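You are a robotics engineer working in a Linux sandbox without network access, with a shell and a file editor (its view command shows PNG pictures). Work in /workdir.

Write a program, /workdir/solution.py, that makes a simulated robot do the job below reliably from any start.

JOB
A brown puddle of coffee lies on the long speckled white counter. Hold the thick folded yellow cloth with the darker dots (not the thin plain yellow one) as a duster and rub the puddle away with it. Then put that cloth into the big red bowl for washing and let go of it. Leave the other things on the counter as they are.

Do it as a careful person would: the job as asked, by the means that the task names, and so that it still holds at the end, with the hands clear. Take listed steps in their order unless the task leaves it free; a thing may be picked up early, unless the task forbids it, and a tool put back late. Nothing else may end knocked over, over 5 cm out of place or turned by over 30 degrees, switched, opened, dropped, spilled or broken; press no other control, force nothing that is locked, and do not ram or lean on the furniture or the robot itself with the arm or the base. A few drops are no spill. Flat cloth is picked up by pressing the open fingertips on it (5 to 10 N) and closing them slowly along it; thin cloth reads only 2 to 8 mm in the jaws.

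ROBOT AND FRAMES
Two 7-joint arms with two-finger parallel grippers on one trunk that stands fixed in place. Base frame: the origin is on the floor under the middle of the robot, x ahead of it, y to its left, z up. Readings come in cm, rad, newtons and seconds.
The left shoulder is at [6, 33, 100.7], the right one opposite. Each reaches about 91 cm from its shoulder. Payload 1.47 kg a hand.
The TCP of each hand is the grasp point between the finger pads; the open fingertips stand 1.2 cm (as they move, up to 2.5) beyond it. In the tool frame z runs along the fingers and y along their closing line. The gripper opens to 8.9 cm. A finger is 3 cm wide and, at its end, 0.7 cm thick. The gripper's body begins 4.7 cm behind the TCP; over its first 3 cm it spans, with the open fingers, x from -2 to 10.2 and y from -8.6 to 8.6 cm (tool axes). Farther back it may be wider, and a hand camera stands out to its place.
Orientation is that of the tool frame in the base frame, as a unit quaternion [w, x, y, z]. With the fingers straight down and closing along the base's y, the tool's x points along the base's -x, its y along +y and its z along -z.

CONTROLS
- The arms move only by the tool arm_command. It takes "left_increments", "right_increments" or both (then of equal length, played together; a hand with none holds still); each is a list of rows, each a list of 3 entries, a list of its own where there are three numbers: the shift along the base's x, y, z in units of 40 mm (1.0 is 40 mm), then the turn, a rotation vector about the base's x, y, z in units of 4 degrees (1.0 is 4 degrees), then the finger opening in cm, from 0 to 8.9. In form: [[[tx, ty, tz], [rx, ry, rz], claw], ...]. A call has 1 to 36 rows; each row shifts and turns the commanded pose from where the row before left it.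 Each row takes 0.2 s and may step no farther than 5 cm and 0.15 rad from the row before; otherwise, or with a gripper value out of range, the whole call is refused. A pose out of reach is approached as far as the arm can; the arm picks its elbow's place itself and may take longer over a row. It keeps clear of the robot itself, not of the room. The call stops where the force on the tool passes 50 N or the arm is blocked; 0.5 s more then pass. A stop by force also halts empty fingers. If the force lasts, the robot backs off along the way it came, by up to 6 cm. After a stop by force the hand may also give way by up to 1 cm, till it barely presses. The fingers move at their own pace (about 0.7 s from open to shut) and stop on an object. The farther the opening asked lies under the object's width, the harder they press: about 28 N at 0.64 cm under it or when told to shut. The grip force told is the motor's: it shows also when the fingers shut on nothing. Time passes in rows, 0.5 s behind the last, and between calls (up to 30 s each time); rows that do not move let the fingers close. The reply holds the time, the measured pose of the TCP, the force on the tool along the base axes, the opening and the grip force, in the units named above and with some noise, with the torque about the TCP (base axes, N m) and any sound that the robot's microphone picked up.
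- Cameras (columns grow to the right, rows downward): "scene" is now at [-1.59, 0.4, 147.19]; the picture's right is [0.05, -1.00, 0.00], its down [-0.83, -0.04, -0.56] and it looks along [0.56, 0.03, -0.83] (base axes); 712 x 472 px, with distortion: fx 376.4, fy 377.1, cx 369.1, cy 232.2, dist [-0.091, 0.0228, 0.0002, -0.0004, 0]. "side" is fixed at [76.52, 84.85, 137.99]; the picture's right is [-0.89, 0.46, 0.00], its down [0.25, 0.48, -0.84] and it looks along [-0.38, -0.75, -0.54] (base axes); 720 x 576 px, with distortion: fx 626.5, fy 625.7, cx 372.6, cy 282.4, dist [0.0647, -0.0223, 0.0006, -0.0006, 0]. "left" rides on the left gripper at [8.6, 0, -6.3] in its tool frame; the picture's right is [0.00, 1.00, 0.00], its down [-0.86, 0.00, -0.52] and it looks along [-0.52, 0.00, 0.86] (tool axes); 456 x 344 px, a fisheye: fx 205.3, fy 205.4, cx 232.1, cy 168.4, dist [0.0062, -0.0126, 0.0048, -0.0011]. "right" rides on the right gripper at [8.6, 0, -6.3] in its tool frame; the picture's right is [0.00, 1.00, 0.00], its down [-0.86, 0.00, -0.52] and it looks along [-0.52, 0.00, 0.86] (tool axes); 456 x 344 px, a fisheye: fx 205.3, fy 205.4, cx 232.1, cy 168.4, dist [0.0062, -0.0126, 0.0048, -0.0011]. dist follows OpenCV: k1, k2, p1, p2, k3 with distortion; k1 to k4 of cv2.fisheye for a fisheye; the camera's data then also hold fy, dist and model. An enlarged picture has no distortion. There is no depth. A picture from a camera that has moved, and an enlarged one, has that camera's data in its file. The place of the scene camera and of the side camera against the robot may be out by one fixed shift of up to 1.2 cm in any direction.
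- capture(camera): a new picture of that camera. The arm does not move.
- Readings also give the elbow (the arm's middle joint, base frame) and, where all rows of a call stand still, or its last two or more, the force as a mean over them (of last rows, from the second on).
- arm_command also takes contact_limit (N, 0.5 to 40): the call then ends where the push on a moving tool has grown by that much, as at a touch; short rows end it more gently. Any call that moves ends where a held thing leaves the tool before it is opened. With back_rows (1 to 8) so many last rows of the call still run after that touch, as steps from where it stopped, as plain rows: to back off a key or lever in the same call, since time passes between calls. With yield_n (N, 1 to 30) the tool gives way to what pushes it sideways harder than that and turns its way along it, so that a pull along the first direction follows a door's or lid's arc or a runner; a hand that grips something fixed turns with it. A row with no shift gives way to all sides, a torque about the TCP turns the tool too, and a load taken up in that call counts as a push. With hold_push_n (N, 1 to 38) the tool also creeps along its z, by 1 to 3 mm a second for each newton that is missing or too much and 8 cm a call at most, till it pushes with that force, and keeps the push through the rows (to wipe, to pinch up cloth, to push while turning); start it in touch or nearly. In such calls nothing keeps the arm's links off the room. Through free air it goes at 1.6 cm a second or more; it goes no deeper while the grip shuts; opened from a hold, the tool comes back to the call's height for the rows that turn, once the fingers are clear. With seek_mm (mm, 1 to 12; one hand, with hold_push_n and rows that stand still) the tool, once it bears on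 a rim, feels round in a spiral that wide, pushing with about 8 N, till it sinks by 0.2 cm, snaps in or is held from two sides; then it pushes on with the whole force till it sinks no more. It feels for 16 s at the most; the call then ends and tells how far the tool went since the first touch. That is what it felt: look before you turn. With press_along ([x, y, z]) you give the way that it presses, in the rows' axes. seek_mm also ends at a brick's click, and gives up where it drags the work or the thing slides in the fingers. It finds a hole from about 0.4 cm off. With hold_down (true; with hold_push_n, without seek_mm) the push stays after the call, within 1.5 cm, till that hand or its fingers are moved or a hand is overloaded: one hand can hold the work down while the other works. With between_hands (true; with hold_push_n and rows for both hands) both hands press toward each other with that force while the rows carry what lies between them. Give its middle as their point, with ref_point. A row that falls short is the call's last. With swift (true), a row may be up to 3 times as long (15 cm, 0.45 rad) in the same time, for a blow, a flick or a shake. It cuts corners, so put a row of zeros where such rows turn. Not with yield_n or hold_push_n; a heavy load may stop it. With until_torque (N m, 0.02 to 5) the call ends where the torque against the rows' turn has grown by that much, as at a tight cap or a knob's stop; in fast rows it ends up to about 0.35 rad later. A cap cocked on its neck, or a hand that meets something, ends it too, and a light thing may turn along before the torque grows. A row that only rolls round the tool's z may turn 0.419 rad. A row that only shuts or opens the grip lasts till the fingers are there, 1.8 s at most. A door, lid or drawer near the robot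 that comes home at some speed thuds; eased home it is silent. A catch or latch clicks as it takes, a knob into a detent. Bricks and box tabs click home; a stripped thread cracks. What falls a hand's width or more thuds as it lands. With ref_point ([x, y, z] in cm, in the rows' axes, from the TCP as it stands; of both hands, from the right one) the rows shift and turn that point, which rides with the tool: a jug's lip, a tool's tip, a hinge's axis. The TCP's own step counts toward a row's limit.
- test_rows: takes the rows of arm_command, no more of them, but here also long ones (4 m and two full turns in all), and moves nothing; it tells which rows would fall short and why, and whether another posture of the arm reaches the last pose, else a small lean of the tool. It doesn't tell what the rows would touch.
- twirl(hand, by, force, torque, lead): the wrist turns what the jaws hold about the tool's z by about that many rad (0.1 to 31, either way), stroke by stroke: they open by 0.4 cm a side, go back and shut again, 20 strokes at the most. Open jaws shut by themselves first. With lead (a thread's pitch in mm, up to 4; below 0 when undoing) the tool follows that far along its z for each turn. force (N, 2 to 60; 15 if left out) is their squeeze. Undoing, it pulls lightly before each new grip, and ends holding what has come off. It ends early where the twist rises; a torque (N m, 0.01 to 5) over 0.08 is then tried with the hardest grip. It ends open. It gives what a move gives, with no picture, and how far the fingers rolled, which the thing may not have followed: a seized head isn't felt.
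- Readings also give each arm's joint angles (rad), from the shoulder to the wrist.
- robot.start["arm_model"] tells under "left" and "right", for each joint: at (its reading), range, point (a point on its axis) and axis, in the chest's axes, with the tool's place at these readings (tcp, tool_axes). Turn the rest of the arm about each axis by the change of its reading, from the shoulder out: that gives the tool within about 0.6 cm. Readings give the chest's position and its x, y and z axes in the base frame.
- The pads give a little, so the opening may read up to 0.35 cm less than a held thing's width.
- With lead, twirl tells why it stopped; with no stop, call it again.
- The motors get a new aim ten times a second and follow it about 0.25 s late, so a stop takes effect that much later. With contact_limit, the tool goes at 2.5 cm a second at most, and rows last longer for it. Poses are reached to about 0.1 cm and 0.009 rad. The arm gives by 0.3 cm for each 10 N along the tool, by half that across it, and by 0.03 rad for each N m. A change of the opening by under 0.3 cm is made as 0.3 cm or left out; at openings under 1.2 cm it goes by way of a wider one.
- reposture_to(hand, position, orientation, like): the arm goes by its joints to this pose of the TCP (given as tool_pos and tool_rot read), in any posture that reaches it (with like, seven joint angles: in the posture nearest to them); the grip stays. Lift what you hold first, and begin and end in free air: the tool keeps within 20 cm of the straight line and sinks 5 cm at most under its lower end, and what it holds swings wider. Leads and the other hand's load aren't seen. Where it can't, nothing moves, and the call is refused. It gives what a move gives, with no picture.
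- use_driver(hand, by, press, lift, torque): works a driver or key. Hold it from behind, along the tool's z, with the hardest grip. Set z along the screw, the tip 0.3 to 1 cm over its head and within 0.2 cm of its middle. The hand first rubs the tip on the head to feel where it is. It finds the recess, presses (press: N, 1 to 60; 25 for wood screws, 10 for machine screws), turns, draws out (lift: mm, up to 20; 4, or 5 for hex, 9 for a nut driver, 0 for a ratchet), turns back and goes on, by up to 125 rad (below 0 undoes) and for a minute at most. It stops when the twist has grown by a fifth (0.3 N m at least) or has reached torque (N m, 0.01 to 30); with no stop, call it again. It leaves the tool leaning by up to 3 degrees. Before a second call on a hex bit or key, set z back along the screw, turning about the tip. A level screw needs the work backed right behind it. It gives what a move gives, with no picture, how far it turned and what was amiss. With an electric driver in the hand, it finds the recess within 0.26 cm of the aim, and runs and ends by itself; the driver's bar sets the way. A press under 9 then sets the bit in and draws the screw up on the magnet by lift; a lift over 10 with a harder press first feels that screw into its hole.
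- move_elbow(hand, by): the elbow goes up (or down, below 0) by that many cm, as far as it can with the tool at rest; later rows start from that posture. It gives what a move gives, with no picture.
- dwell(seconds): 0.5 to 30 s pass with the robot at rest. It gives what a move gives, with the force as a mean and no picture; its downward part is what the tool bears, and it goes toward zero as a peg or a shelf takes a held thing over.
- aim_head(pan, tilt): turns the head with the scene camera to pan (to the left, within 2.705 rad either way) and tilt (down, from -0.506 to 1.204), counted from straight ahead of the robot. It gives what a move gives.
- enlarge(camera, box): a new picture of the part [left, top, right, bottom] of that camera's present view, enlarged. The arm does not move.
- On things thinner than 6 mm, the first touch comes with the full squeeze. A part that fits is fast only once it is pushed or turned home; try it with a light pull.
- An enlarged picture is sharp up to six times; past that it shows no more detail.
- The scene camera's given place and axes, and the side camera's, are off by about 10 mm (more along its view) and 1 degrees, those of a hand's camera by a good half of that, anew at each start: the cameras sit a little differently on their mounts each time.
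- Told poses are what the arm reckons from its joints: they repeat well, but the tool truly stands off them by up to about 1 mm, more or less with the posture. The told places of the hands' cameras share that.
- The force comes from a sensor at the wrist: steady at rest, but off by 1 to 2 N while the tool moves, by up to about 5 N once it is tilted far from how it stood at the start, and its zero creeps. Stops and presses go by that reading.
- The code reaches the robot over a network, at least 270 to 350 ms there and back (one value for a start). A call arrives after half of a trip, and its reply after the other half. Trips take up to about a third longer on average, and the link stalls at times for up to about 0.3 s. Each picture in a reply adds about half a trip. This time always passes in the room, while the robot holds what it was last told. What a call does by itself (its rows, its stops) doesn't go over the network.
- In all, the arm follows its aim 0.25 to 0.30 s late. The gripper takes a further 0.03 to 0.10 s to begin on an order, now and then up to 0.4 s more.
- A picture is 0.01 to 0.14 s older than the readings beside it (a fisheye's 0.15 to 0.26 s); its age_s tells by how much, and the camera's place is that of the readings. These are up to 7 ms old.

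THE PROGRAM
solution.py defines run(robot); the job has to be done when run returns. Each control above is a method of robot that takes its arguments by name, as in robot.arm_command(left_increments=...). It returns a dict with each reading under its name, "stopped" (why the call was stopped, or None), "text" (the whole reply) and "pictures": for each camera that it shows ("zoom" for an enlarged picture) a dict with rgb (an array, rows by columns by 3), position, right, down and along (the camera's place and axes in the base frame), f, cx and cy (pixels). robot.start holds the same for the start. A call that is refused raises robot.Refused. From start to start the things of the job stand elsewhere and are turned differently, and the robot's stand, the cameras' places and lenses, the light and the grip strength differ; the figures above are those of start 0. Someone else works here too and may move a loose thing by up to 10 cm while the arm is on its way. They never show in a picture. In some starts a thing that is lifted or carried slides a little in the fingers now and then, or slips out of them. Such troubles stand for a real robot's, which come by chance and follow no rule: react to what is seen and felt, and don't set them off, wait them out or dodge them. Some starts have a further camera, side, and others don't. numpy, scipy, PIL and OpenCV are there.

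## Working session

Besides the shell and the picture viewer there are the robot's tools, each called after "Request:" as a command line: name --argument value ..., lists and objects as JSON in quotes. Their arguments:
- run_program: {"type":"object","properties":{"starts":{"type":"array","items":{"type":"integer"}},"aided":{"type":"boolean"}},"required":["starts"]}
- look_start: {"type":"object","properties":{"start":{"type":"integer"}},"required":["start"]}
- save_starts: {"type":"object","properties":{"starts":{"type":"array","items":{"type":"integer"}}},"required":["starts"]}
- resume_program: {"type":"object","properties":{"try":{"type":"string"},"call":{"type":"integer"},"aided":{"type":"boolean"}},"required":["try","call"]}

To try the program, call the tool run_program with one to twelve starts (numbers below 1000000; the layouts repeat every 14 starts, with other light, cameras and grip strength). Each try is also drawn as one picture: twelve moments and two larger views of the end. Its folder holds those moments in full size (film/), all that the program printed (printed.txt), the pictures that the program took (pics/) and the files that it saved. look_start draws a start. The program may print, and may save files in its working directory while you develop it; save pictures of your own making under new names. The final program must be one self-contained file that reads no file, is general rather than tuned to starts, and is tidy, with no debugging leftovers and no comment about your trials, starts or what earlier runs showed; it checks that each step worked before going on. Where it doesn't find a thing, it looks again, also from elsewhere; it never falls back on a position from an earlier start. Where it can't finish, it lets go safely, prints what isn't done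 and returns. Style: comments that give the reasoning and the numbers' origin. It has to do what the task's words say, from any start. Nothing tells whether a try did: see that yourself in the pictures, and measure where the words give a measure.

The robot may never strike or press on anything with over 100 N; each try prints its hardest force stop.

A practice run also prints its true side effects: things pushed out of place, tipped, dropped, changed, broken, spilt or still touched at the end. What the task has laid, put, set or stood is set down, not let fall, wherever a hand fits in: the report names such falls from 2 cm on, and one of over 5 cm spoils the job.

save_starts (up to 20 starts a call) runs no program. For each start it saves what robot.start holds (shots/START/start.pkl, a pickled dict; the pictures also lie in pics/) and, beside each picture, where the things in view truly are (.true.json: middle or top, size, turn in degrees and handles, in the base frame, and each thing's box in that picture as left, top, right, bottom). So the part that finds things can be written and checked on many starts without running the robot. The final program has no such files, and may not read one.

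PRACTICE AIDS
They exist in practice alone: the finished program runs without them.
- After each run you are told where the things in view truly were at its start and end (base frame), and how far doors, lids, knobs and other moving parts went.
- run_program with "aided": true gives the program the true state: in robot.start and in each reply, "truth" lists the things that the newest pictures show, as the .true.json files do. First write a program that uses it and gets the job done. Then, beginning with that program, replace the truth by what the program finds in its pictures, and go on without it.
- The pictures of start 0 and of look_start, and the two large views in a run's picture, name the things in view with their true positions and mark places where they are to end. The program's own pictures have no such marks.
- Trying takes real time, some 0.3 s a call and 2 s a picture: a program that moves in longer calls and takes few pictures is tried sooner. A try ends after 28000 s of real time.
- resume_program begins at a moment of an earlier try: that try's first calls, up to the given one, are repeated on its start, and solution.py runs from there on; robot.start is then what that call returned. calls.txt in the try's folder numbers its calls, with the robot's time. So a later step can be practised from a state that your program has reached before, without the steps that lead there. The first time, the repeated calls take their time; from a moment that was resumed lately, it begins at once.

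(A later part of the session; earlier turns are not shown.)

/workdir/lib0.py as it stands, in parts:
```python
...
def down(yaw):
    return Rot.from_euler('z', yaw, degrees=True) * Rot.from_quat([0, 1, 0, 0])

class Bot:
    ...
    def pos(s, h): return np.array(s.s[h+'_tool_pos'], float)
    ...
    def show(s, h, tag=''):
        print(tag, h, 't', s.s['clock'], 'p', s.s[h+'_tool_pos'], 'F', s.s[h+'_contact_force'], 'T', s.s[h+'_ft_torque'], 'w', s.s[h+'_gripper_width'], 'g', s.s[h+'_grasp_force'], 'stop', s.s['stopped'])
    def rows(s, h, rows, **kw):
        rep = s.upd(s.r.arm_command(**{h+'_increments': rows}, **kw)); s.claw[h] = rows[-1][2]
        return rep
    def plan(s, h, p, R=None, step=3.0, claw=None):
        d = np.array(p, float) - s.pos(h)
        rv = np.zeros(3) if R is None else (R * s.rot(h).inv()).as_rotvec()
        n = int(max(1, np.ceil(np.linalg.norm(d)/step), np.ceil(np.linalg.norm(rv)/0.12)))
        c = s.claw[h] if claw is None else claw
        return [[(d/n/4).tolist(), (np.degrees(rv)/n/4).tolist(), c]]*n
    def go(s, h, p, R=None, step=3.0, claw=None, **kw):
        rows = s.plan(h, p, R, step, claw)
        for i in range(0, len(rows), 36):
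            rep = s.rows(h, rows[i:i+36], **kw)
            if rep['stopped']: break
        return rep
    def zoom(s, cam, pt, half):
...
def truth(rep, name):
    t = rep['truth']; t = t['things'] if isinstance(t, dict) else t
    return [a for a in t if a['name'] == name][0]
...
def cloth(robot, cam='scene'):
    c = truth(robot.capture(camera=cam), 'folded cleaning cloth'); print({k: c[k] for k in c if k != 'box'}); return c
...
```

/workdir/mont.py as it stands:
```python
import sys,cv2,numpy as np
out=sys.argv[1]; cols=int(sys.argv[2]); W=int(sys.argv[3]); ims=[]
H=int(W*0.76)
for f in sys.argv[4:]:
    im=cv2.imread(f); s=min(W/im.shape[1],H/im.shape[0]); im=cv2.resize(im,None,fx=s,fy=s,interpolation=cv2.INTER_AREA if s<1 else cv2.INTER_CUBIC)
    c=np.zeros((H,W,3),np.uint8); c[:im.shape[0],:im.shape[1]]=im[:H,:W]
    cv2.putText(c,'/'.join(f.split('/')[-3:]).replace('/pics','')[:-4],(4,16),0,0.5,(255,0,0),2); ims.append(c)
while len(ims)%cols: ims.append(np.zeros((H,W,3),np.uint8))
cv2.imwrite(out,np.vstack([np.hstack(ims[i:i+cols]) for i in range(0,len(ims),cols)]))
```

View /workdir/v/a.png

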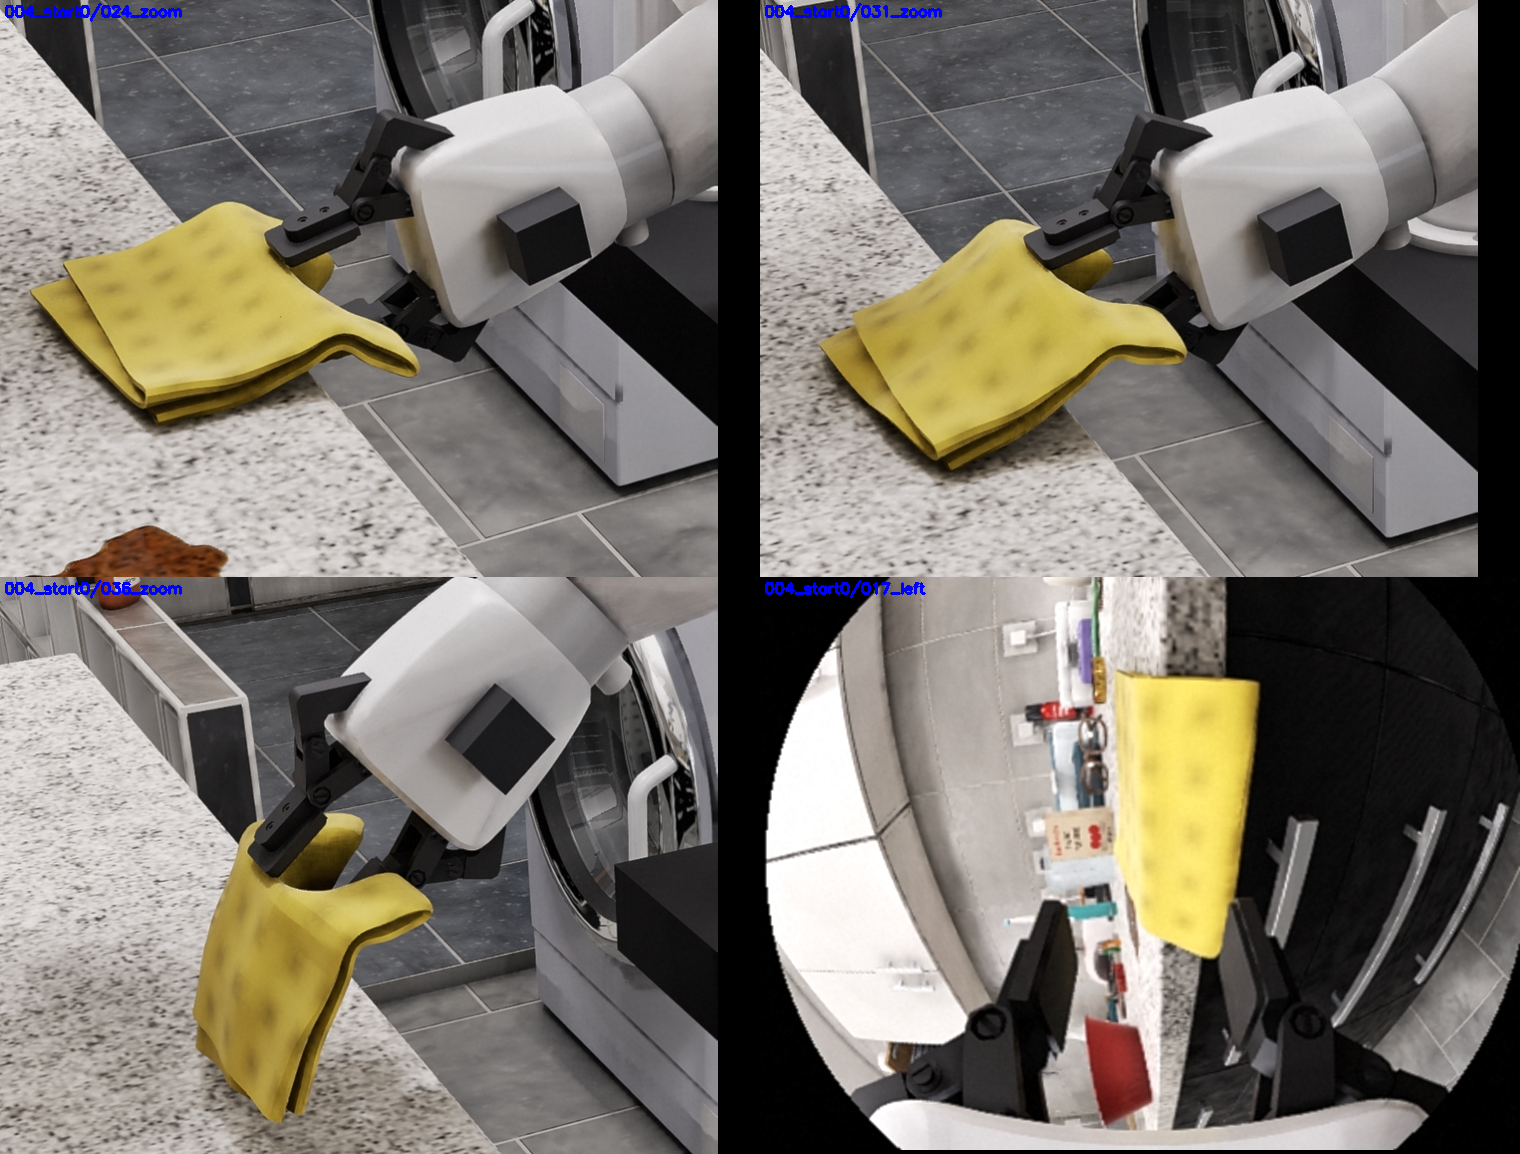

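Request:
resume_program --try "runs/004_start0" --call 26 --aided true

```text
start 0: the program ran to its end; ended at 72 s after 22 calls; force stops 0; side effects: folded cloth is still touched; picture: runs/005_start0/film.png
truly, at the start (base frame, cm): folded cleaning cloth middle [52.3, -37.7, 81.0], turned 95.0 degrees; drip bowl middle [51.1, 35.8, 84.5], turned 109.0 degrees; worn toothbrush head middle [75.8, 18.0, 99.2], turned -90.0 degrees
truly, at the end (base frame, cm): folded cleaning cloth middle [51.8, -7.2, 98.9], turned 24.0 degrees; drip bowl middle [51.1, 35.8, 84.5], turned 109.0 degrees; bangle middle [72.0, -23.8, 80.8], turned -180.0 degrees; folded glasses middle [74.0, -13.0, 82.1], turned -100.0 degrees; fabric plasters box middle [70.1, -1.9, 85.0], turned -89.0 degrees; comb middle [71.0, -41.5, 80.2], turned -92.0 degrees; toothbrush middle [77.8, -34.5, 80.8], turned -88.0 degrees; measuring jug middle [72.4, 5.1, 85.8], turned 22.0 degrees; ultrasonic cleaner start button middle [85.3, -9.5, 85.5], slid to -0.0 (shut 0.0, open 0.3); worn toothbrush head middle [75.8, 18.0, 99.2], turned -90.0 degrees; ultraviolet steriliser start button middle [87.9, -32.5, 83.3], slid to -0.0 (shut 0.0, open 0.3); electric toothbrush button middle [74.3, 18.0, 89.0], slid to -0.0 (shut 0.0, open 0.3); electric toothbrush middle [76.0, 18.0, 87.8], turned -90.0 degrees; wax warmer dial middle [83.4, -52.0, 84.5], turned to -0.0 degrees (shut 0.0, open 180.0); ultraviolet steriliser lid middle [95.7, -29.0, 86.3], turned to -0.0 degrees (shut 0.0, open 105.0); ultraviolet steriliser middle [94.0, -29.0, 82.3], turned -90.0 degrees
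truly, parts that move: wax warmer dial turns from 0 (shut) to 180 (open) degrees: -0 at the start, -0 to -0 on the way, -0 at the end; ultraviolet steriliser start button slides from 0 (shut) to 3 (open) mm: -0 at the start, -0 to -0 on the way, -0 at the end; wax pot handle turns from -90 (shut) to 90 (open) degrees: -90 at the start, -90 to -90 on the way, -90 at the end; counter top right drawer slides from 0 (shut) to 550 (open) mm: 0 at the start, 0 to 0 on the way, 0 at the end; ultrasonic cleaner start button slides from 0 (shut) to 3 (open) mm: -0 at the start, -0 to -0 on the way, -0 at the end; counter top middle drawer slides from 0 (shut) to 550 (open) mm: 0 at the start, 0 to 0 on the way, 0 at the end; electric toothbrush button slides from 0 (shut) to 3 (open) mm: -0 at the start, -0 to -0 on the way, -0 at the end; ultraviolet steriliser lid turns from 0 (shut) to 105 (open) degrees: -0 at the start, -0 to -0 on the way, -0 at the end
 left t 48.9 p [44.01, -8.02, 93.97] F [-0.1, -1.0, 0.6] T [0.14, 0.03, 0.09] w 2.24 g 27.5 stop stopped in row 4 (left hand): the held thing left the tool; the commanded pose is now the measured one
 left t 50.8 p [41.97, 3.53, 94.01] F [0.1, -1.2, 0.5] T [0.15, 0.05, 0.09] w 2.24 g 28.3 stop None
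 left t 55.0 p [62.01, 3.5, 96.99] F [-0.2, -0.6, 0.3] T [0.24, -0.01, 0.14] w 2.24 g 27.7 stop None
 left t 56.7 p [62.03, 3.44, 96.22] F [0.0, -1.2, 1.0] T [0.16, 0.03, 0.09] w 2.24 g 27.9 stop stopped in row 4 (left hand): the force on the tool changed by as much as was asked; the commanded pose now lies on the row's line, as far along as the tool got
{'name': 'folded cleaning cloth', 'centre': [60.6, 2.9, 88.1], 'size': [16.1, 16.8, 2.0], 'yaw': 45.0, 'tilt': 86, 'foot_top_z': [78.0, 98.2]}
 left t 59.6 p [62.01, 3.55, 96.23] F [0.1, -0.6, 1.3] T [0.17, 0.0, 0.08] w 2.24 g 27.7 stop stopped in row 3 (left hand): the force on the tool changed by as much as was asked; the commanded pose now lies on the row's line, as far along as the tool got
{'name': 'folded cleaning cloth', 'centre': [60.7, 2.9, 88.1], 'size': [16.1, 16.8, 2.0], 'yaw': 49.0, 'tilt': 86, 'foot_top_z': [78.0, 98.2]}
 left t 66.1 p [49.92, 3.54, 96.16] F [0.0, -1.3, 0.1] T [0.17, 0.05, 0.1] w 2.24 g 27.8 stop None
{'name': 'folded cleaning cloth', 'centre': [51.9, 2.1, 88.7], 'size': [16.1, 16.8, 2.0], 'yaw': 36.0, 'tilt': 63, 'foot_top_z': [79.3, 98.1]}
 left t 70.5 p [49.95, -8.5, 108.17] F [0.1, -1.2, 0.2] T [0.14, 0.08, 0.09] w 2.24 g 27.9 stop None
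{'name': 'folded cleaning cloth', 'centre': [51.8, -7.2, 98.9], 'size': [16.1, 16.8, 2.0], 'yaw': 24.0, 'tilt': 70, 'foot_top_z': [87.6, 110.1]}
```

```bash
cd /workdir; python3 mont.py v/a.png 3 520 runs/005_start0/pics/*zoom.png $(ls runs/005_start0/pics/*right.png | tail -1)
```

```text
(no output)
```

View /workdir/v/a.png

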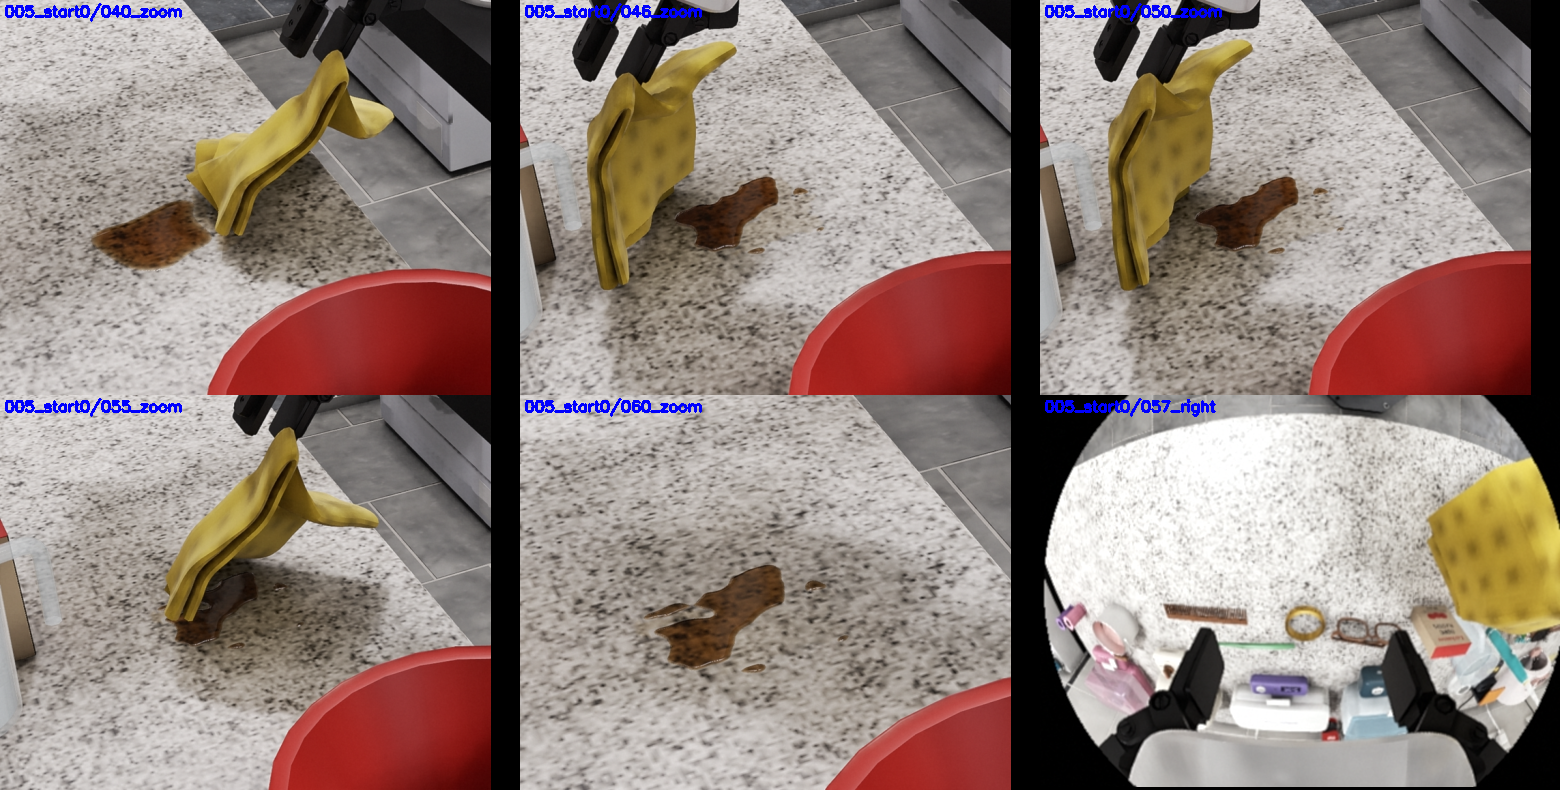

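```bash
cd /workdir; cat > e5.py <<'EOF'
def pinch(b, robot, c, dyaw, along, lateral, F, n, w0=8.9, lean=0):
    h = 'right'
    yaw = (c['yaw']+45) % 90-45+dyaw
    R = down(yaw); ey = R.apply([0, 1, 0]); ex = R.apply([1, 0, 0])
    p = np.array(c['centre'])+along*ey+lateral*ex
    R = R*Rot.from_euler('x', lean, degrees=True)
    print('VARIANT', dyaw, along, lateral, F, n, w0, lean)
    b.go(h, [p[0], p[1], 86], R, claw=w0, step=4)
    b.go(h, [p[0], p[1], 80], step=0.4, contact_limit=3); b.show(h, 'touch')
    b.rows(h, [[Z, Z, w0]]*3+[[Z, Z, float(w)] for w in np.linspace(w0, 0, n+1)[1:]]+[[Z, Z, 0]]*2, hold_push_n=F); b.show(h, 'shut')
    if b.s[h+'_gripper_width'] > 1.0 or abs(along) > 4:
        b.zoom('scene', b.pos(h), 12); robot.capture(camera=h)
        b.go(h, b.pos(h)+[0, 0, 5], step=1, claw=0); b.show(h, 'lift')
        if b.s[h+'_gripper_width'] > 0.3:
            b.zoom('scene', b.pos(h), 12); b.zoom('side', b.pos(h), 12); robot.capture(camera=h)
            b.go(h, b.pos(h)-[0, 0, 4.5], step=1)
    b.go(h, b.pos(h)+[0, 0, 4], claw=8.9)
def run(robot):
    b = Bot(robot); h = 'right'
    c = truth(robot.start, 'folded cleaning cloth')
    b.go(h, [*c['centre'][:2], 95], step=4)
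    V = {-37.7: [(0, 2.7, 0, 7, 10), (-90, 2.7, 0, 7, 10), (0, 2.7, 5.4, 7, 10), (-90, 2.7, 5.4, 7, 10), (0, -2.7, 0, 5, 10, 6.0), (-90, 0, 5.4, 7, 10)],
         -28.9: [(0, 5.0, 0, 7, 10), (-90, 5.0, 0, 7, 10), (0, -5.0, 0, 7, 10, 8.9, 12), (0, -5.0, 0, 7, 10, 8.9, -12), (-45, 0, 8.0, 5, 10)]}[c['centre'][1]]
    for v in V:
        pinch(b, robot, c, *v)
        c = cloth(robot, 'right')
EOF
cat lib0.py e5.py > solution.py
```

```text
(no output)
```

Request:
run_program --starts '[0,4]' --aided true

```text
start 0: the program ran to its end; ended at 86 s after 35 calls; force stops 0; side effects: none; picture: runs/006_start0/film.png
truly, at the start (base frame, cm): folded cleaning cloth middle [52.3, -37.7, 81.0], turned 95.0 degrees; drip bowl middle [51.1, 35.8, 84.5], turned 109.0 degrees; worn toothbrush head middle [75.8, 18.0, 99.2], turned -90.0 degrees
truly, at the end (base frame, cm): folded cleaning cloth middle [58.2, -41.0, 81.0], turned 93.0 degrees; drip bowl middle [51.1, 35.8, 84.5], turned 109.0 degrees; comb middle [71.0, -41.5, 80.2], turned -92.0 degrees; bangle middle [72.0, -23.8, 80.8], turned -180.0 degrees; toothbrush middle [77.8, -34.5, 80.8], turned -88.0 degrees; folded glasses middle [74.0, -13.0, 82.1], turned -100.0 degrees; wax warmer dial middle [83.4, -52.0, 84.5], turned to -0.0 degrees (shut 0.0, open 180.0); ultraviolet steriliser start button middle [87.9, -32.5, 83.3], slid to -0.0 (shut 0.0, open 0.3); wax pot middle [74.5, -63.5, 83.1], turned -90.0 degrees; counter top right drawer middle [70.8, -58.0, 65.1], slid to 0.0 (shut 0.0, open 55.0); fabric plasters box middle [70.1, -1.9, 85.0], turned -89.0 degrees; wax pot handle middle [79.7, -63.5, 85.6], turned to -90.0 degrees (shut -90.0, open 90.0); ultrasonic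 cleaner start button middle [85.3, -9.5, 85.5], slid to -0.0 (shut 0.0, open 0.3); ultraviolet steriliser middle [94.0, -29.0, 82.3], turned -90.0 degrees; ultraviolet steriliser lid middle [95.7, -29.0, 86.3], turned to -0.0 degrees (shut 0.0, open 105.0); wax warmer middle [91.8, -52.0, 84.2], turned -90.0 degrees
truly, parts that move: wax warmer dial turns from 0 (shut) to 180 (open) degrees: -0 at the start, -0 to -0 on the way, -0 at the end; ultraviolet steriliser start button slides from 0 (shut) to 3 (open) mm: -0 at the start, -0 to -0 on the way, -0 at the end; wax pot handle turns from -90 (shut) to 90 (open) degrees: -90 at the start, -90 to -90 on the way, -90 at the end; counter top right drawer slides from 0 (shut) to 550 (open) mm: 0 at the start, 0 to 0 on the way, 0 at the end; ultrasonic cleaner start button slides from 0 (shut) to 3 (open) mm: -0 at the start, -0 to -0 on the way, -0 at the end; ultraviolet steriliser lid turns from 0 (shut) to 105 (open) degrees: -0 at the start, -0 to -0 on the way, -0 at the end; roller heater switch turns from -9 (shut) to 9 (open) degrees: -9 at the start, -9 to -9 on the way, -9 at the end
d; the commanded pose now lies on the row's line, as far along as the tool got
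shut right t 26.5 p [55.31, -38.34, 84.41] F [-1.0, 0.2, 6.2] T [-0.02, 0.07, 0.01] w 0.0 g 21.7 stop None
{'name': 'folded cleaning cloth', 'centre': [53.5, -38.6, 81.0], 'size': [16.1, 16.8, 2.0], 'yaw': 95.0, 'tilt': 0, 'foot_top_z': [79.9, 82.1]}
VARIANT 0 2.7 5.4 7 10 8.9 0
touch right t 35.4 p [47.9, -36.38, 83.22] F [-0.1, 0.3, 0.5] T [-0.03, -0.02, 0.0] w 8.88 g 0.0 stop stopped in row 10 (right hand): the force on the tool changed by as much as was asked; the commanded pose now lies on the row's line, as far along as the tool got
shut right t 42.5 p [47.94, -36.32, 84.45] F [-0.5, 1.2, 7.0] T [0.06, 0.08, 0.0] w 0.0 g 17.9 stop None
{'name': 'folded cleaning cloth', 'centre': [54.2, -41.8, 81.0], 'size': [16.1, 16.8, 2.0], 'yaw': 97.0, 'tilt': 0, 'foot_top_z': [79.9, 82.1]}
VARIANT -90 2.7 5.4 7 10 8.9 0
touch right t 51.0 p [56.27, -36.12, 83.22] F [0.5, 0.3, 1.1] T [-0.06, 0.03, 0.0] w 8.88 g 0.9 stop stopped in row 9 (right hand): the force on the tool changed by as much as was asked; the commanded pose now lies on the row's line, as far along as the tool got
shut right t 56.2 p [56.26, -36.17, 84.4] F [-1.7, -0.3, 7.9] T [0.08, 0.13, 0.0] w 0.0 g 21.8 stop None
{'name': 'folded cleaning cloth', 'centre': [55.3, -41.7, 81.0], 'size': [16.1, 16.8, 2.0], 'yaw': 96.0, 'tilt': 0, 'foot_top_z': [79.9, 82.1]}
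VARIANT 0 -2.7 0 5 10 6.0 0
touch right t 64.2 p [55.63, -44.49, 84.11] F [-0.1, -0.2, 0.8] T [0.05, 0.0, 0.01] w 6.0 g 0.3 stop stopped in row 7 (right hand): the force on the tool changed by as much as was asked; the commanded pose now lies on the row's line, as far along as the tool got
shut right t 70.2 p [55.6, -44.47, 84.43] F [-0.8, -0.3, 5.1] T [0.01, 0.09, -0.01] w 0.0 g 22.5 stop None
{'name': 'folded cleaning cloth', 'centre': [55.4, -41.1, 81.0], 'size': [16.1, 16.8, 2.0], 'yaw': 96.0, 'tilt': 0, 'foot_top_z': [79.9, 82.1]}
VARIANT -90 0 5.4 7 10 8.9 0
touch right t 79.0 p [54.94, -35.61, 83.22] F [0.1, 0.3, 1.0] T [-0.03, -0.02, 0.0] w 8.88 g 0.1 stop stopped in row 9 (right hand): the force on the tool changed by as much as was asked; the commanded pose now lies on the row's line, as far along as the tool got
shut right t 83.7 p [54.91, -35.64, 84.42] F [-2.3, -0.2, 8.1] T [0.01, 0.0, 0.0] w 0.0 g 21.6 stop None
{'name': 'folded cleaning cloth', 'centre': [58.2, -41.0, 81.0], 'size': [16.1, 16.8, 2.0], 'yaw': 93.0, 'tilt': 0, 'foot_top_z': [79.9, 82.1]}

start 4: the program ran to its end; ended at 95 s after 48 calls; force stops 0; side effects: none; picture: runs/006_start4/film.png
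truly, at the start (base frame, cm): folded cleaning cloth middle [55.1, -28.9, 81.0], turned -2.0 degrees; drip bowl middle [55.9, 30.0, 84.5], turned -89.0 degrees
truly, at the end (base frame, cm): folded cleaning cloth middle [59.4, -29.2, 81.0], turned -6.0 degrees; drip bowl middle [55.9, 30.0, 84.5], turned -89.0 degrees; bangle middle [77.0, -28.8, 80.8], turned 180.0 degrees; folded glasses middle [79.0, -18.0, 82.1], turned -100.0 degrees; fabric plasters box middle [75.1, -6.9, 85.0], turned -89.0 degrees; comb middle [76.0, -46.5, 80.2], turned -92.0 degrees; measuring jug middle [77.4, 0.2, 85.8], turned 20.0 degrees; toothbrush middle [82.8, -39.6, 80.8], turned -88.0 degrees; ultrasonic cleaner start button middle [90.3, -14.5, 85.5], slid to -0.0 (shut 0.0, open 0.3); counter top middle drawer middle [75.9, -2.0, 65.1], slid to 0.0 (shut 0.0, open 55.0); ultraviolet steriliser start button middle [92.9, -37.5, 83.3], slid to -0.0 (shut 0.0, open 0.3); electric toothbrush button middle [79.3, 13.0, 89.0], slid to -0.0 (shut 0.0, open 0.3)
truly, parts that move: ultrasonic cleaner start button slides from 0 (shut) to 3 (open) mm: -0 at the start, -0 to -0 on the way, -0 at the end; ultraviolet steriliser start button slides from 0 (shut) to 3 (open) mm: -0 at the start, -0 to -0 on the way, -0 at the end; wax warmer dial turns from 0 (shut) to 180 (open) degrees: -0 at the start, -0 to -0 on the way, -0 at the end; counter top middle drawer slides from 0 (shut) to 550 (open) mm: 0 at the start, 0 to 0 on the way, 0 at the end; electric toothbrush button slides from 0 (shut) to 3 (open) mm: -0 at the start, -0 to -0 on the way, -0 at the end; ultraviolet steriliser lid turns from 0 (shut) to 105 (open) degrees: -0 at the start, -0 to -0 on the way, -0 at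 the end; counter top right drawer slides from 0 (shut) to 550 (open) mm: 0 at the start, 0 to 0 on the way, 0 at the end; ultrasonic cleaner lid turns from 0 (shut) to 105 (open) degrees: -0 at the start, -0 to -0 on the way, -0 at the end
y as much as was asked; the commanded pose now lies on the row's line, as far along as the tool got
shut right t 27.7 p [60.61, -29.06, 84.53] F [-0.4, -0.1, 0.6] T [0.01, -0.01, 0.0] w 2.68 g 0.1 stop stopped in row 10 (right hand): the held thing left the tool; the commanded pose is now the measured one
lift right t 31.1 p [60.58, -29.07, 89.53] F [-0.2, 0.0, -0.5] T [0.0, -0.02, 0.0] w 0.0 g 17.0 stop None
{'name': 'folded cleaning cloth', 'centre': [57.4, -28.8, 81.0], 'size': [16.1, 16.8, 2.0], 'yaw': -1.0, 'tilt': 0, 'foot_top_z': [79.9, 82.1]}
VARIANT 0 -5.0 0 7 10 8.9 12
touch right t 38.7 p [57.36, -33.81, 84.25] F [-0.1, -0.3, 0.9] T [0.03, -0.03, 0.01] w 8.84 g 0.4 stop stopped in row 7 (right hand): the force on the tool changed by as much as was asked; the commanded pose now lies on the row's line, as far along as the tool got
shut right t 58.9 p [57.44, -33.97, 84.45] F [0.1, -2.1, 7.8] T [-0.04, 0.0, 0.04] w 0.0 g 17.2 stop None
lift right t 62.4 p [57.3, -33.9, 89.01] F [0.4, 0.1, 0.0] T [0.0, 0.04, 0.0] w 0.0 g 17.3 stop None
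{'name': 'folded cleaning cloth', 'centre': [57.5, -31.1, 81.0], 'size': [16.1, 16.8, 2.0], 'yaw': -1.0, 'tilt': 0, 'foot_top_z': [79.9, 82.1]}
VARIANT 0 -5.0 0 7 10 8.9 -12
touch right t 69.1 p [57.42, -36.08, 82.26] F [0.0, 0.0, 0.4] T [-0.01, 0.0, 0.01] w 8.88 g 0.1 stop stopped in row 12 (right hand): the force on the tool changed by as much as was asked; the commanded pose now lies on the row's line, as far along as the tool got
shut right t 73.8 p [57.72, -36.47, 84.1] F [0.9, -0.5, 8.1] T [0.36, -0.03, 0.03] w 4.2 g 18.9 stop None
lift right t 77.1 p [57.42, -36.4, 88.66] F [-0.1, -0.1, -0.5] T [0.01, -0.02, -0.01] w 2.16 g 20.4 stop None
{'name': 'folded cleaning cloth', 'centre': [57.8, -28.5, 81.0], 'size': [16.1, 16.8, 2.0], 'yaw': -1.0, 'tilt': 0, 'foot_top_z': [79.9, 82.1]}
VARIANT -45 0 8.0 5 10 8.9 0
touch right t 88.4 p [52.24, -22.8, 83.0] F [0.0, -0.1, -0.2] T [0.02, 0.0, 0.01] w 8.88 g 0.3 stop stopped in row 9 (right hand): the force on the tool changed by as much as was asked; the commanded pose now lies on the row's line, as far along as the tool got
shut right t 93.4 p [52.26, -22.71, 84.54] F [-0.4, -0.3, 1.3] T [-0.01, 0.0, -0.01] w 0.92 g 0.1 stop stopped in row 12 (right hand): the held thing left the tool; the commanded pose is now the measured one
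{'name': 'folded cleaning cloth', 'centre': [59.4, -29.2, 81.0], 'size': [16.1, 16.8, 2.0], 'yaw': -6.0, 'tilt': 0, 'foot_top_z': [79.9, 82.1]}
```

```bash
cd /workdir; for r in $(ls -d runs/* | tail -2); do echo $r; cut -c1-190 $r/printed.txt; done
```

```text
runs/006_start0
VARIANT 0 2.7 0 7 10 8.9 0
touch right t 6.8 p [52.1, -35.05, 83.22] F [0.0, -0.3, 1.7] T [0.07, 0.04, 0.02] w 8.88 g 0.0 stop stopped in row 9 (right hand): the force on the tool changed by as much as was asked; the 
shut right t 10.3 p [52.21, -34.85, 84.4] F [0.4, 0.0, 1.4] T [-0.02, 0.15, -0.01] w 4.36 g 0.4 stop stopped in row 8 (right hand): the held thing left the tool; the commanded pose is now th
lift right t 13.8 p [52.25, -34.86, 89.33] F [0.1, 0.3, -0.3] T [-0.04, 0.02, 0.0] w 0.0 g 23.1 stop None
{'name': 'folded cleaning cloth', 'centre': [52.6, -38.6, 81.0], 'size': [16.1, 16.8, 2.0], 'yaw': 95.0, 'tilt': 0, 'foot_top_z': [79.9, 82.1]}
VARIANT -90 2.7 0 7 10 8.9 0
touch right t 21.9 p [55.29, -38.31, 83.22] F [0.1, -0.1, 0.8] T [0.01, 0.0, 0.0] w 8.88 g 0.1 stop stopped in row 9 (right hand): the force on the tool changed by as much as was asked; the 
shut right t 26.5 p [55.31, -38.34, 84.41] F [-1.0, 0.2, 6.2] T [-0.02, 0.07, 0.01] w 0.0 g 21.7 stop None
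{'name': 'folded cleaning cloth', 'centre': [53.5, -38.6, 81.0], 'size': [16.1, 16.8, 2.0], 'yaw': 95.0, 'tilt': 0, 'foot_top_z': [79.9, 82.1]}
VARIANT 0 2.7 5.4 7 10 8.9 0
touch right t 35.4 p [47.9, -36.38, 83.22] F [-0.1, 0.3, 0.5] T [-0.03, -0.02, 0.0] w 8.88 g 0.0 stop stopped in row 10 (right hand): the force on the tool changed by as much as was asked; t
shut right t 42.5 p [47.94, -36.32, 84.45] F [-0.5, 1.2, 7.0] T [0.06, 0.08, 0.0] w 0.0 g 17.9 stop None
{'name': 'folded cleaning cloth', 'centre': [54.2, -41.8, 81.0], 'size': [16.1, 16.8, 2.0], 'yaw': 97.0, 'tilt': 0, 'foot_top_z': [79.9, 82.1]}
VARIANT -90 2.7 5.4 7 10 8.9 0
touch right t 51.0 p [56.27, -36.12, 83.22] F [0.5, 0.3, 1.1] T [-0.06, 0.03, 0.0] w 8.88 g 0.9 stop stopped in row 9 (right hand): the force on the tool changed by as much as was asked; the
shut right t 56.2 p [56.26, -36.17, 84.4] F [-1.7, -0.3, 7.9] T [0.08, 0.13, 0.0] w 0.0 g 21.8 stop None
{'name': 'folded cleaning cloth', 'centre': [55.3, -41.7, 81.0], 'size': [16.1, 16.8, 2.0], 'yaw': 96.0, 'tilt': 0, 'foot_top_z': [79.9, 82.1]}
VARIANT 0 -2.7 0 5 10 6.0 0
touch right t 64.2 p [55.63, -44.49, 84.11] F [-0.1, -0.2, 0.8] T [0.05, 0.0, 0.01] w 6.0 g 0.3 stop stopped in row 7 (right hand): the force on the tool changed by as much as was asked; the
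shut right t 70.2 p [55.6, -44.47, 84.43] F [-0.8, -0.3, 5.1] T [0.01, 0.09, -0.01] w 0.0 g 22.5 stop None
{'name': 'folded cleaning cloth', 'centre': [55.4, -41.1, 81.0], 'size': [16.1, 16.8, 2.0], 'yaw': 96.0, 'tilt': 0, 'foot_top_z': [79.9, 82.1]}
VARIANT -90 0 5.4 7 10 8.9 0
touch right t 79.0 p [54.94, -35.61, 83.22] F [0.1, 0.3, 1.0] T [-0.03, -0.02, 0.0] w 8.88 g 0.1 stop stopped in row 9 (right hand): the force on the tool changed by as much as was asked; th
shut right t 83.7 p [54.91, -35.64, 84.42] F [-2.3, -0.2, 8.1] T [0.01, 0.0, 0.0] w 0.0 g 21.6 stop None
{'name': 'folded cleaning cloth', 'centre': [58.2, -41.0, 81.0], 'size': [16.1, 16.8, 2.0], 'yaw': 93.0, 'tilt': 0, 'foot_top_z': [79.9, 82.1]}
runs/006_start4
VARIANT 0 5.0 0 7 10 8.9 0
touch right t 7.2 p [55.23, -24.05, 83.23] F [-0.2, 0.4, 0.8] T [-0.05, -0.02, 0.01] w 8.88 g 0.1 stop stopped in row 9 (right hand): the force on the tool changed by as much as was asked; t
shut right t 12.2 p [55.4, -23.98, 84.55] F [0.0, 0.0, 0.2] T [0.02, 0.01, 0.0] w 0.84 g 0.1 stop stopped in row 12 (right hand): the held thing left the tool; the commanded pose is now the 
lift right t 15.5 p [55.4, -23.99, 89.49] F [0.0, -0.1, -0.3] T [0.02, 0.0, 0.0] w 0.0 g 15.7 stop None
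{'name': 'folded cleaning cloth', 'centre': [55.5, -28.9, 81.0], 'size': [16.1, 16.8, 2.0], 'yaw': -2.0, 'tilt': 0, 'foot_top_z': [79.9, 82.1]}
VARIANT -90 5.0 0 7 10 8.9 0
touch right t 23.6 p [60.46, -29.08, 83.25] F [-0.3, 0.0, 0.6] T [-0.01, 0.0, 0.01] w 8.88 g 0.4 stop stopped in row 9 (right hand): the force on the tool changed by as much as was asked; th
shut right t 27.7 p [60.61, -29.06, 84.53] F [-0.4, -0.1, 0.6] T [0.01, -0.01, 0.0] w 2.68 g 0.1 stop stopped in row 10 (right hand): the held thing left the tool; the commanded pose is now 
lift right t 31.1 p [60.58, -29.07, 89.53] F [-0.2, 0.0, -0.5] T [0.0, -0.02, 0.0] w 0.0 g 17.0 stop None
{'name': 'folded cleaning cloth', 'centre': [57.4, -28.8, 81.0], 'size': [16.1, 16.8, 2.0], 'yaw': -1.0, 'tilt': 0, 'foot_top_z': [79.9, 82.1]}
VARIANT 0 -5.0 0 7 10 8.9 12
touch right t 38.7 p [57.36, -33.81, 84.25] F [-0.1, -0.3, 0.9] T [0.03, -0.03, 0.01] w 8.84 g 0.4 stop stopped in row 7 (right hand): the force on the tool changed by as much as was asked; 
shut right t 58.9 p [57.44, -33.97, 84.45] F [0.1, -2.1, 7.8] T [-0.04, 0.0, 0.04] w 0.0 g 17.2 stop None
lift right t 62.4 p [57.3, -33.9, 89.01] F [0.4, 0.1, 0.0] T [0.0, 0.04, 0.0] w 0.0 g 17.3 stop None
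{'name': 'folded cleaning cloth', 'centre': [57.5, -31.1, 81.0], 'size': [16.1, 16.8, 2.0], 'yaw': -1.0, 'tilt': 0, 'foot_top_z': [79.9, 82.1]}
VARIANT 0 -5.0 0 7 10 8.9 -12
touch right t 69.1 p [57.42, -36.08, 82.26] F [0.0, 0.0, 0.4] T [-0.01, 0.0, 0.01] w 8.88 g 0.1 stop stopped in row 12 (right hand): the force on the tool changed by as much as was asked; th
shut right t 73.8 p [57.72, -36.47, 84.1] F [0.9, -0.5, 8.1] T [0.36, -0.03, 0.03] w 4.2 g 18.9 stop None
lift right t 77.1 p [57.42, -36.4, 88.66] F [-0.1, -0.1, -0.5] T [0.01, -0.02, -0.01] w 2.16 g 20.4 stop None
{'name': 'folded cleaning cloth', 'centre': [57.8, -28.5, 81.0], 'size': [16.1, 16.8, 2.0], 'yaw': -1.0, 'tilt': 0, 'foot_top_z': [79.9, 82.1]}
VARIANT -45 0 8.0 5 10 8.9 0
touch right t 88.4 p [52.24, -22.8, 83.0] F [0.0, -0.1, -0.2] T [0.02, 0.0, 0.01] w 8.88 g 0.3 stop stopped in row 9 (right hand): the force on the tool changed by as much as was asked; the 
shut right t 93.4 p [52.26, -22.71, 84.54] F [-0.4, -0.3, 1.3] T [-0.01, 0.0, -0.01] w 0.92 g 0.1 stop stopped in row 12 (right hand): the held thing left the tool; the commanded pose is now
{'name': 'folded cleaning cloth', 'centre': [59.4, -29.2, 81.0], 'size': [16.1, 16.8, 2.0], 'yaw': -6.0, 'tilt': 0, 'foot_top_z': [79.9, 82.1]}
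```

```bash
cd /workdir; ls runs/006_start4/pics/*.png | tr '\n' ' '; python3 mont.py v/a.png 3 520 $(ls runs/006_start4/pics/*.png | grep -e zoom -e right | tail -9 | head -6)
```

```text
runs/006_start4/pics/000_left.png runs/006_start4/pics/000_right.png runs/006_start4/pics/000_scene.png runs/006_start4/pics/000_side.png runs/006_start4/pics/007_scene.png runs/006_start4/pics/008_zoom.png runs/006_start4/pics/009_right.png runs/006_start4/pics/012_right.png runs/006_start4/pics/018_scene.png runs/006_start4/pics/019_zoom.png runs/006_start4/pics/020_right.png runs/006_start4/pics/023_right.png runs/006_start4/pics/029_scene.png runs/006_start4/pics/030_zoom.png runs/006_start4/pics/031_right.png runs/006_start4/pics/034_right.png runs/006_start4/pics/040_scene.png runs/006_start4/pics/041_zoom.png runs/006_start4/pics/042_right.png runs/006_start4/pics/044_scene.png runs/006_start4/pics/045_zoom.png runs/006_start4/pics/046_side.png runs/006_start4/pics/047_zoom.png runs/006_start4/pics/048_right.png runs/006_start4/pics/052_right.png runs/006_start4/pics/059_right.png 
```

View /workdir/v/a.png

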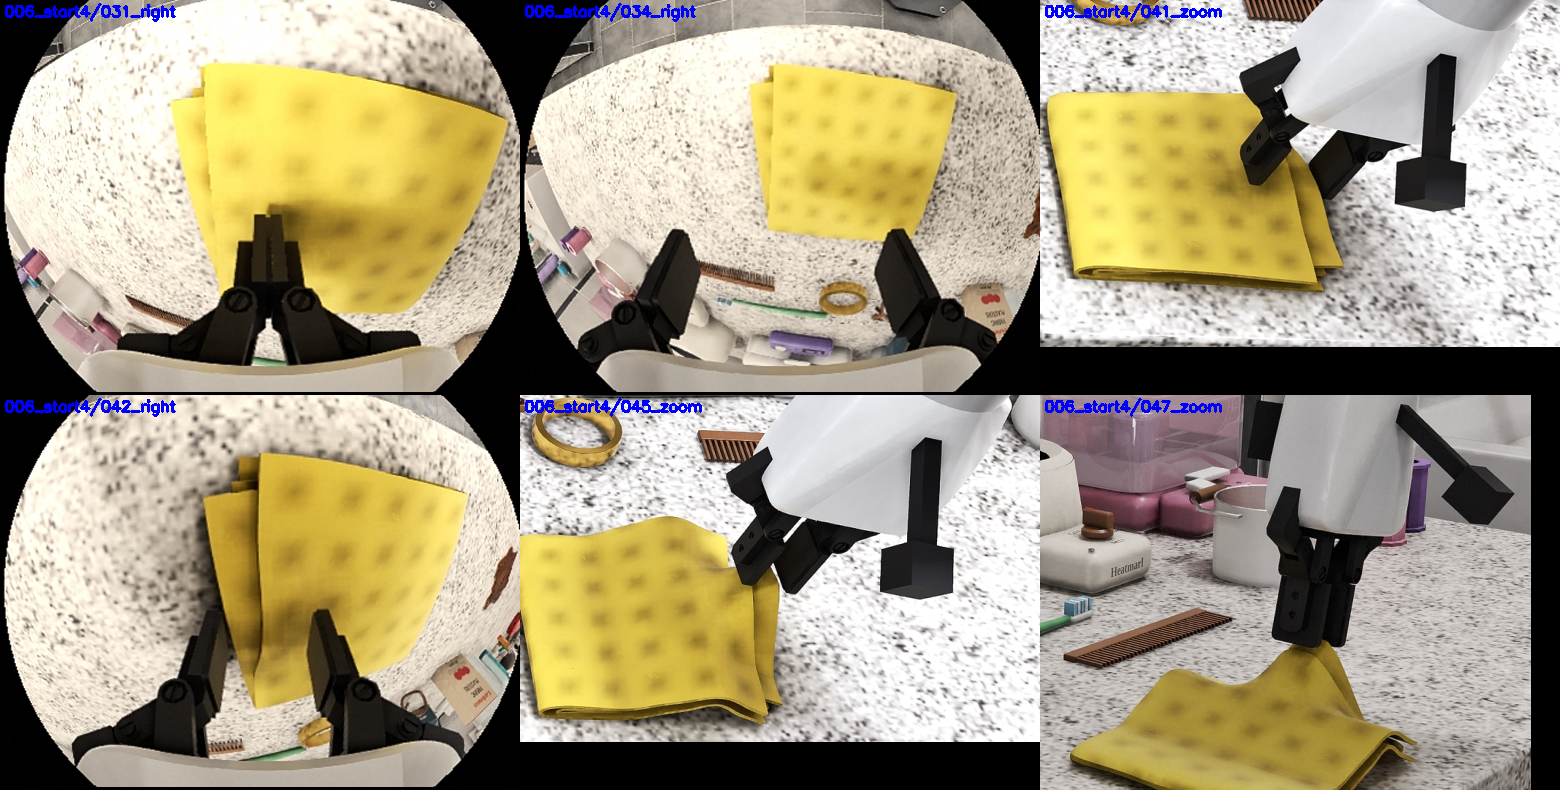

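```bash
cd /workdir; pip list 2>/dev/null | head -30; cat >> lib0.py <<'EOF'
def tip(w): return np.sqrt(5.5**2-(w/2-0.9)**2)-3.0
def sh(b, h, tag):
    s = b.s; print(f"{tag:7s} t {s['clock']:.0f} p {s[h+'_tool_pos']} F {s[h+'_contact_force']} T {s[h+'_ft_torque']} w {s[h+'_gripper_width']} g {s[h+'_grasp_force']}", (s['stopped'] or '')[:60])
def cl(robot, cam):
    c = truth(robot.capture(camera=cam), 'folded cleaning cloth'); print('   cloth', c['centre'], c['yaw'], c['tilt'], c['foot_top_z']); return c
EOF
cat > e6.py <<'EOF'
def pinch(b, robot, c, dyaw, lean, w0, gap, F, lat=0, lean1=None):
    h = 'right'
    yaw = (c['yaw']+45) % 90-45+dyaw
    half = 8.4 if abs((yaw-c['yaw']+90) % 180-90) < 45 else 8.05
    R0 = down(yaw); ey = R0.apply([0, 1, 0]); ex = R0.apply([1, 0, 0])
    R = R0*Rot.from_euler('x', -lean, degrees=True)
    o = np.array([*c['centre'][:2], 80.0])-(half+gap)*ey+lat*ex
    p = o-R.apply([0, -w0/2, tip(w0)])
    print('VARIANT', dyaw, lean, w0, gap, F, lat, lean1, half)
    b.go(h, p+[0, 0, 3.5], R, claw=w0, step=4)
    b.go(h, p+[0, 0, -1], step=0.4, contact_limit=3); sh(b, h, 'touch')
    ws = np.arange(w0-0.6, 1.0, -0.6)
    t = Z if lean1 is None else (ex*(lean-lean1)/len(ws)/4).tolist()
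    b.rows(h, [[Z, Z, w0]]*2+[[Z, t, float(w)] for w in ws]+[[Z, Z, 0]]*2, hold_push_n=F); sh(b, h, 'shut')
    cl(robot, h)
    b.go(h, b.pos(h)+[0, 0, 2], step=0.7, claw=0); sh(b, h, 'lift2')
    b.go(h, b.pos(h)+[0, 0, 3]+1.5*ey, step=1, claw=0); sh(b, h, 'lift5')
    if b.s[h+'_gripper_width'] > 0.3:
        cl(robot, h)
        b.go(h, b.pos(h)-[0, 0, 8]-1.5*ey, step=0.5, contact_limit=3); sh(b, h, 'down')
        cl(robot, h)
        b.rows(h, [[Z, Z, 3.2]]*6, hold_push_n=5); sh(b, h, 'loose')
        b.rows(h, [[Z, Z, 0]]*3); sh(b, h, 'regrip')
        cl(robot, h)
    b.rows(h, [[[0, 0, 0.05], Z, 6]]*2+[[[0, 0, 0.5], Z, 6]]*3)
def wipe(b, robot, c):
    h = 'right'; x, y, _ = c['centre']; P = np.array([54.9, 3.2, 80])
    yaw = (c['yaw']+45) % 90-45
    def look():
        p = b.pos(h)
        b.zoom('scene', P, 10)
    look()
    b.go(h, [x, y, 85], down(yaw), step=4)
    b.go(h, [x, y, 80], step=0.3, contact_limit=3)
    b.rows(h, [[Z, Z, 8.9]]*3+b.plan(h, [P[0], P[1]-19, b.pos(h)[2]], down(0), step=1.0), hold_push_n=7)
    for k in range(4):
        r = [[[0, 0.375, 0], Z, 8.9]]*15
        b.rows(h, r+[[[0, -0.375, 0], Z, 8.9]]*15, hold_push_n=7); sh(b, h, 'wipe')
        look()
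def run(robot):
    b = Bot(robot); h = 'right'
    c = truth(robot.start, 'folded cleaning cloth')
    b.go(h, [*c['centre'][:2], 95], step=4)
    if c['centre'][1] == -23.3: return wipe(b, robot, c)
    V = {-37.7: [(0, 14, 8.9, 1.0, 7), (0, 20, 6.4, 0.7, 7), (0, 14, 8.9, 1.0, 7, 2.1), (0, 14, 8.9, 0.2, 7)],
         -28.9: [(0, 14, 8.9, 1.0, 7), (0, 20, 6.4, 0.7, 7), (0, 14, 8.9, 1.0, 7, 2.1), (0, 14, 8.9, 1.0, 7, 0, -10)],
         -32.5: [(-90, 14, 8.9, 1.0, 4), (-90, 27, 5.5, 0.5, 7), (-90, 14, 8.9, 1.0, 7, 0, 0), (-90, 14, 8.9, 1.0, 7, 0, 25)]}[c['centre'][1]]
    for v in V:
        pinch(b, robot, c, *v)
        c = cl(robot, 'right')
EOF
cat lib0.py e6.py > solution.py
```

```text
(no output)
```

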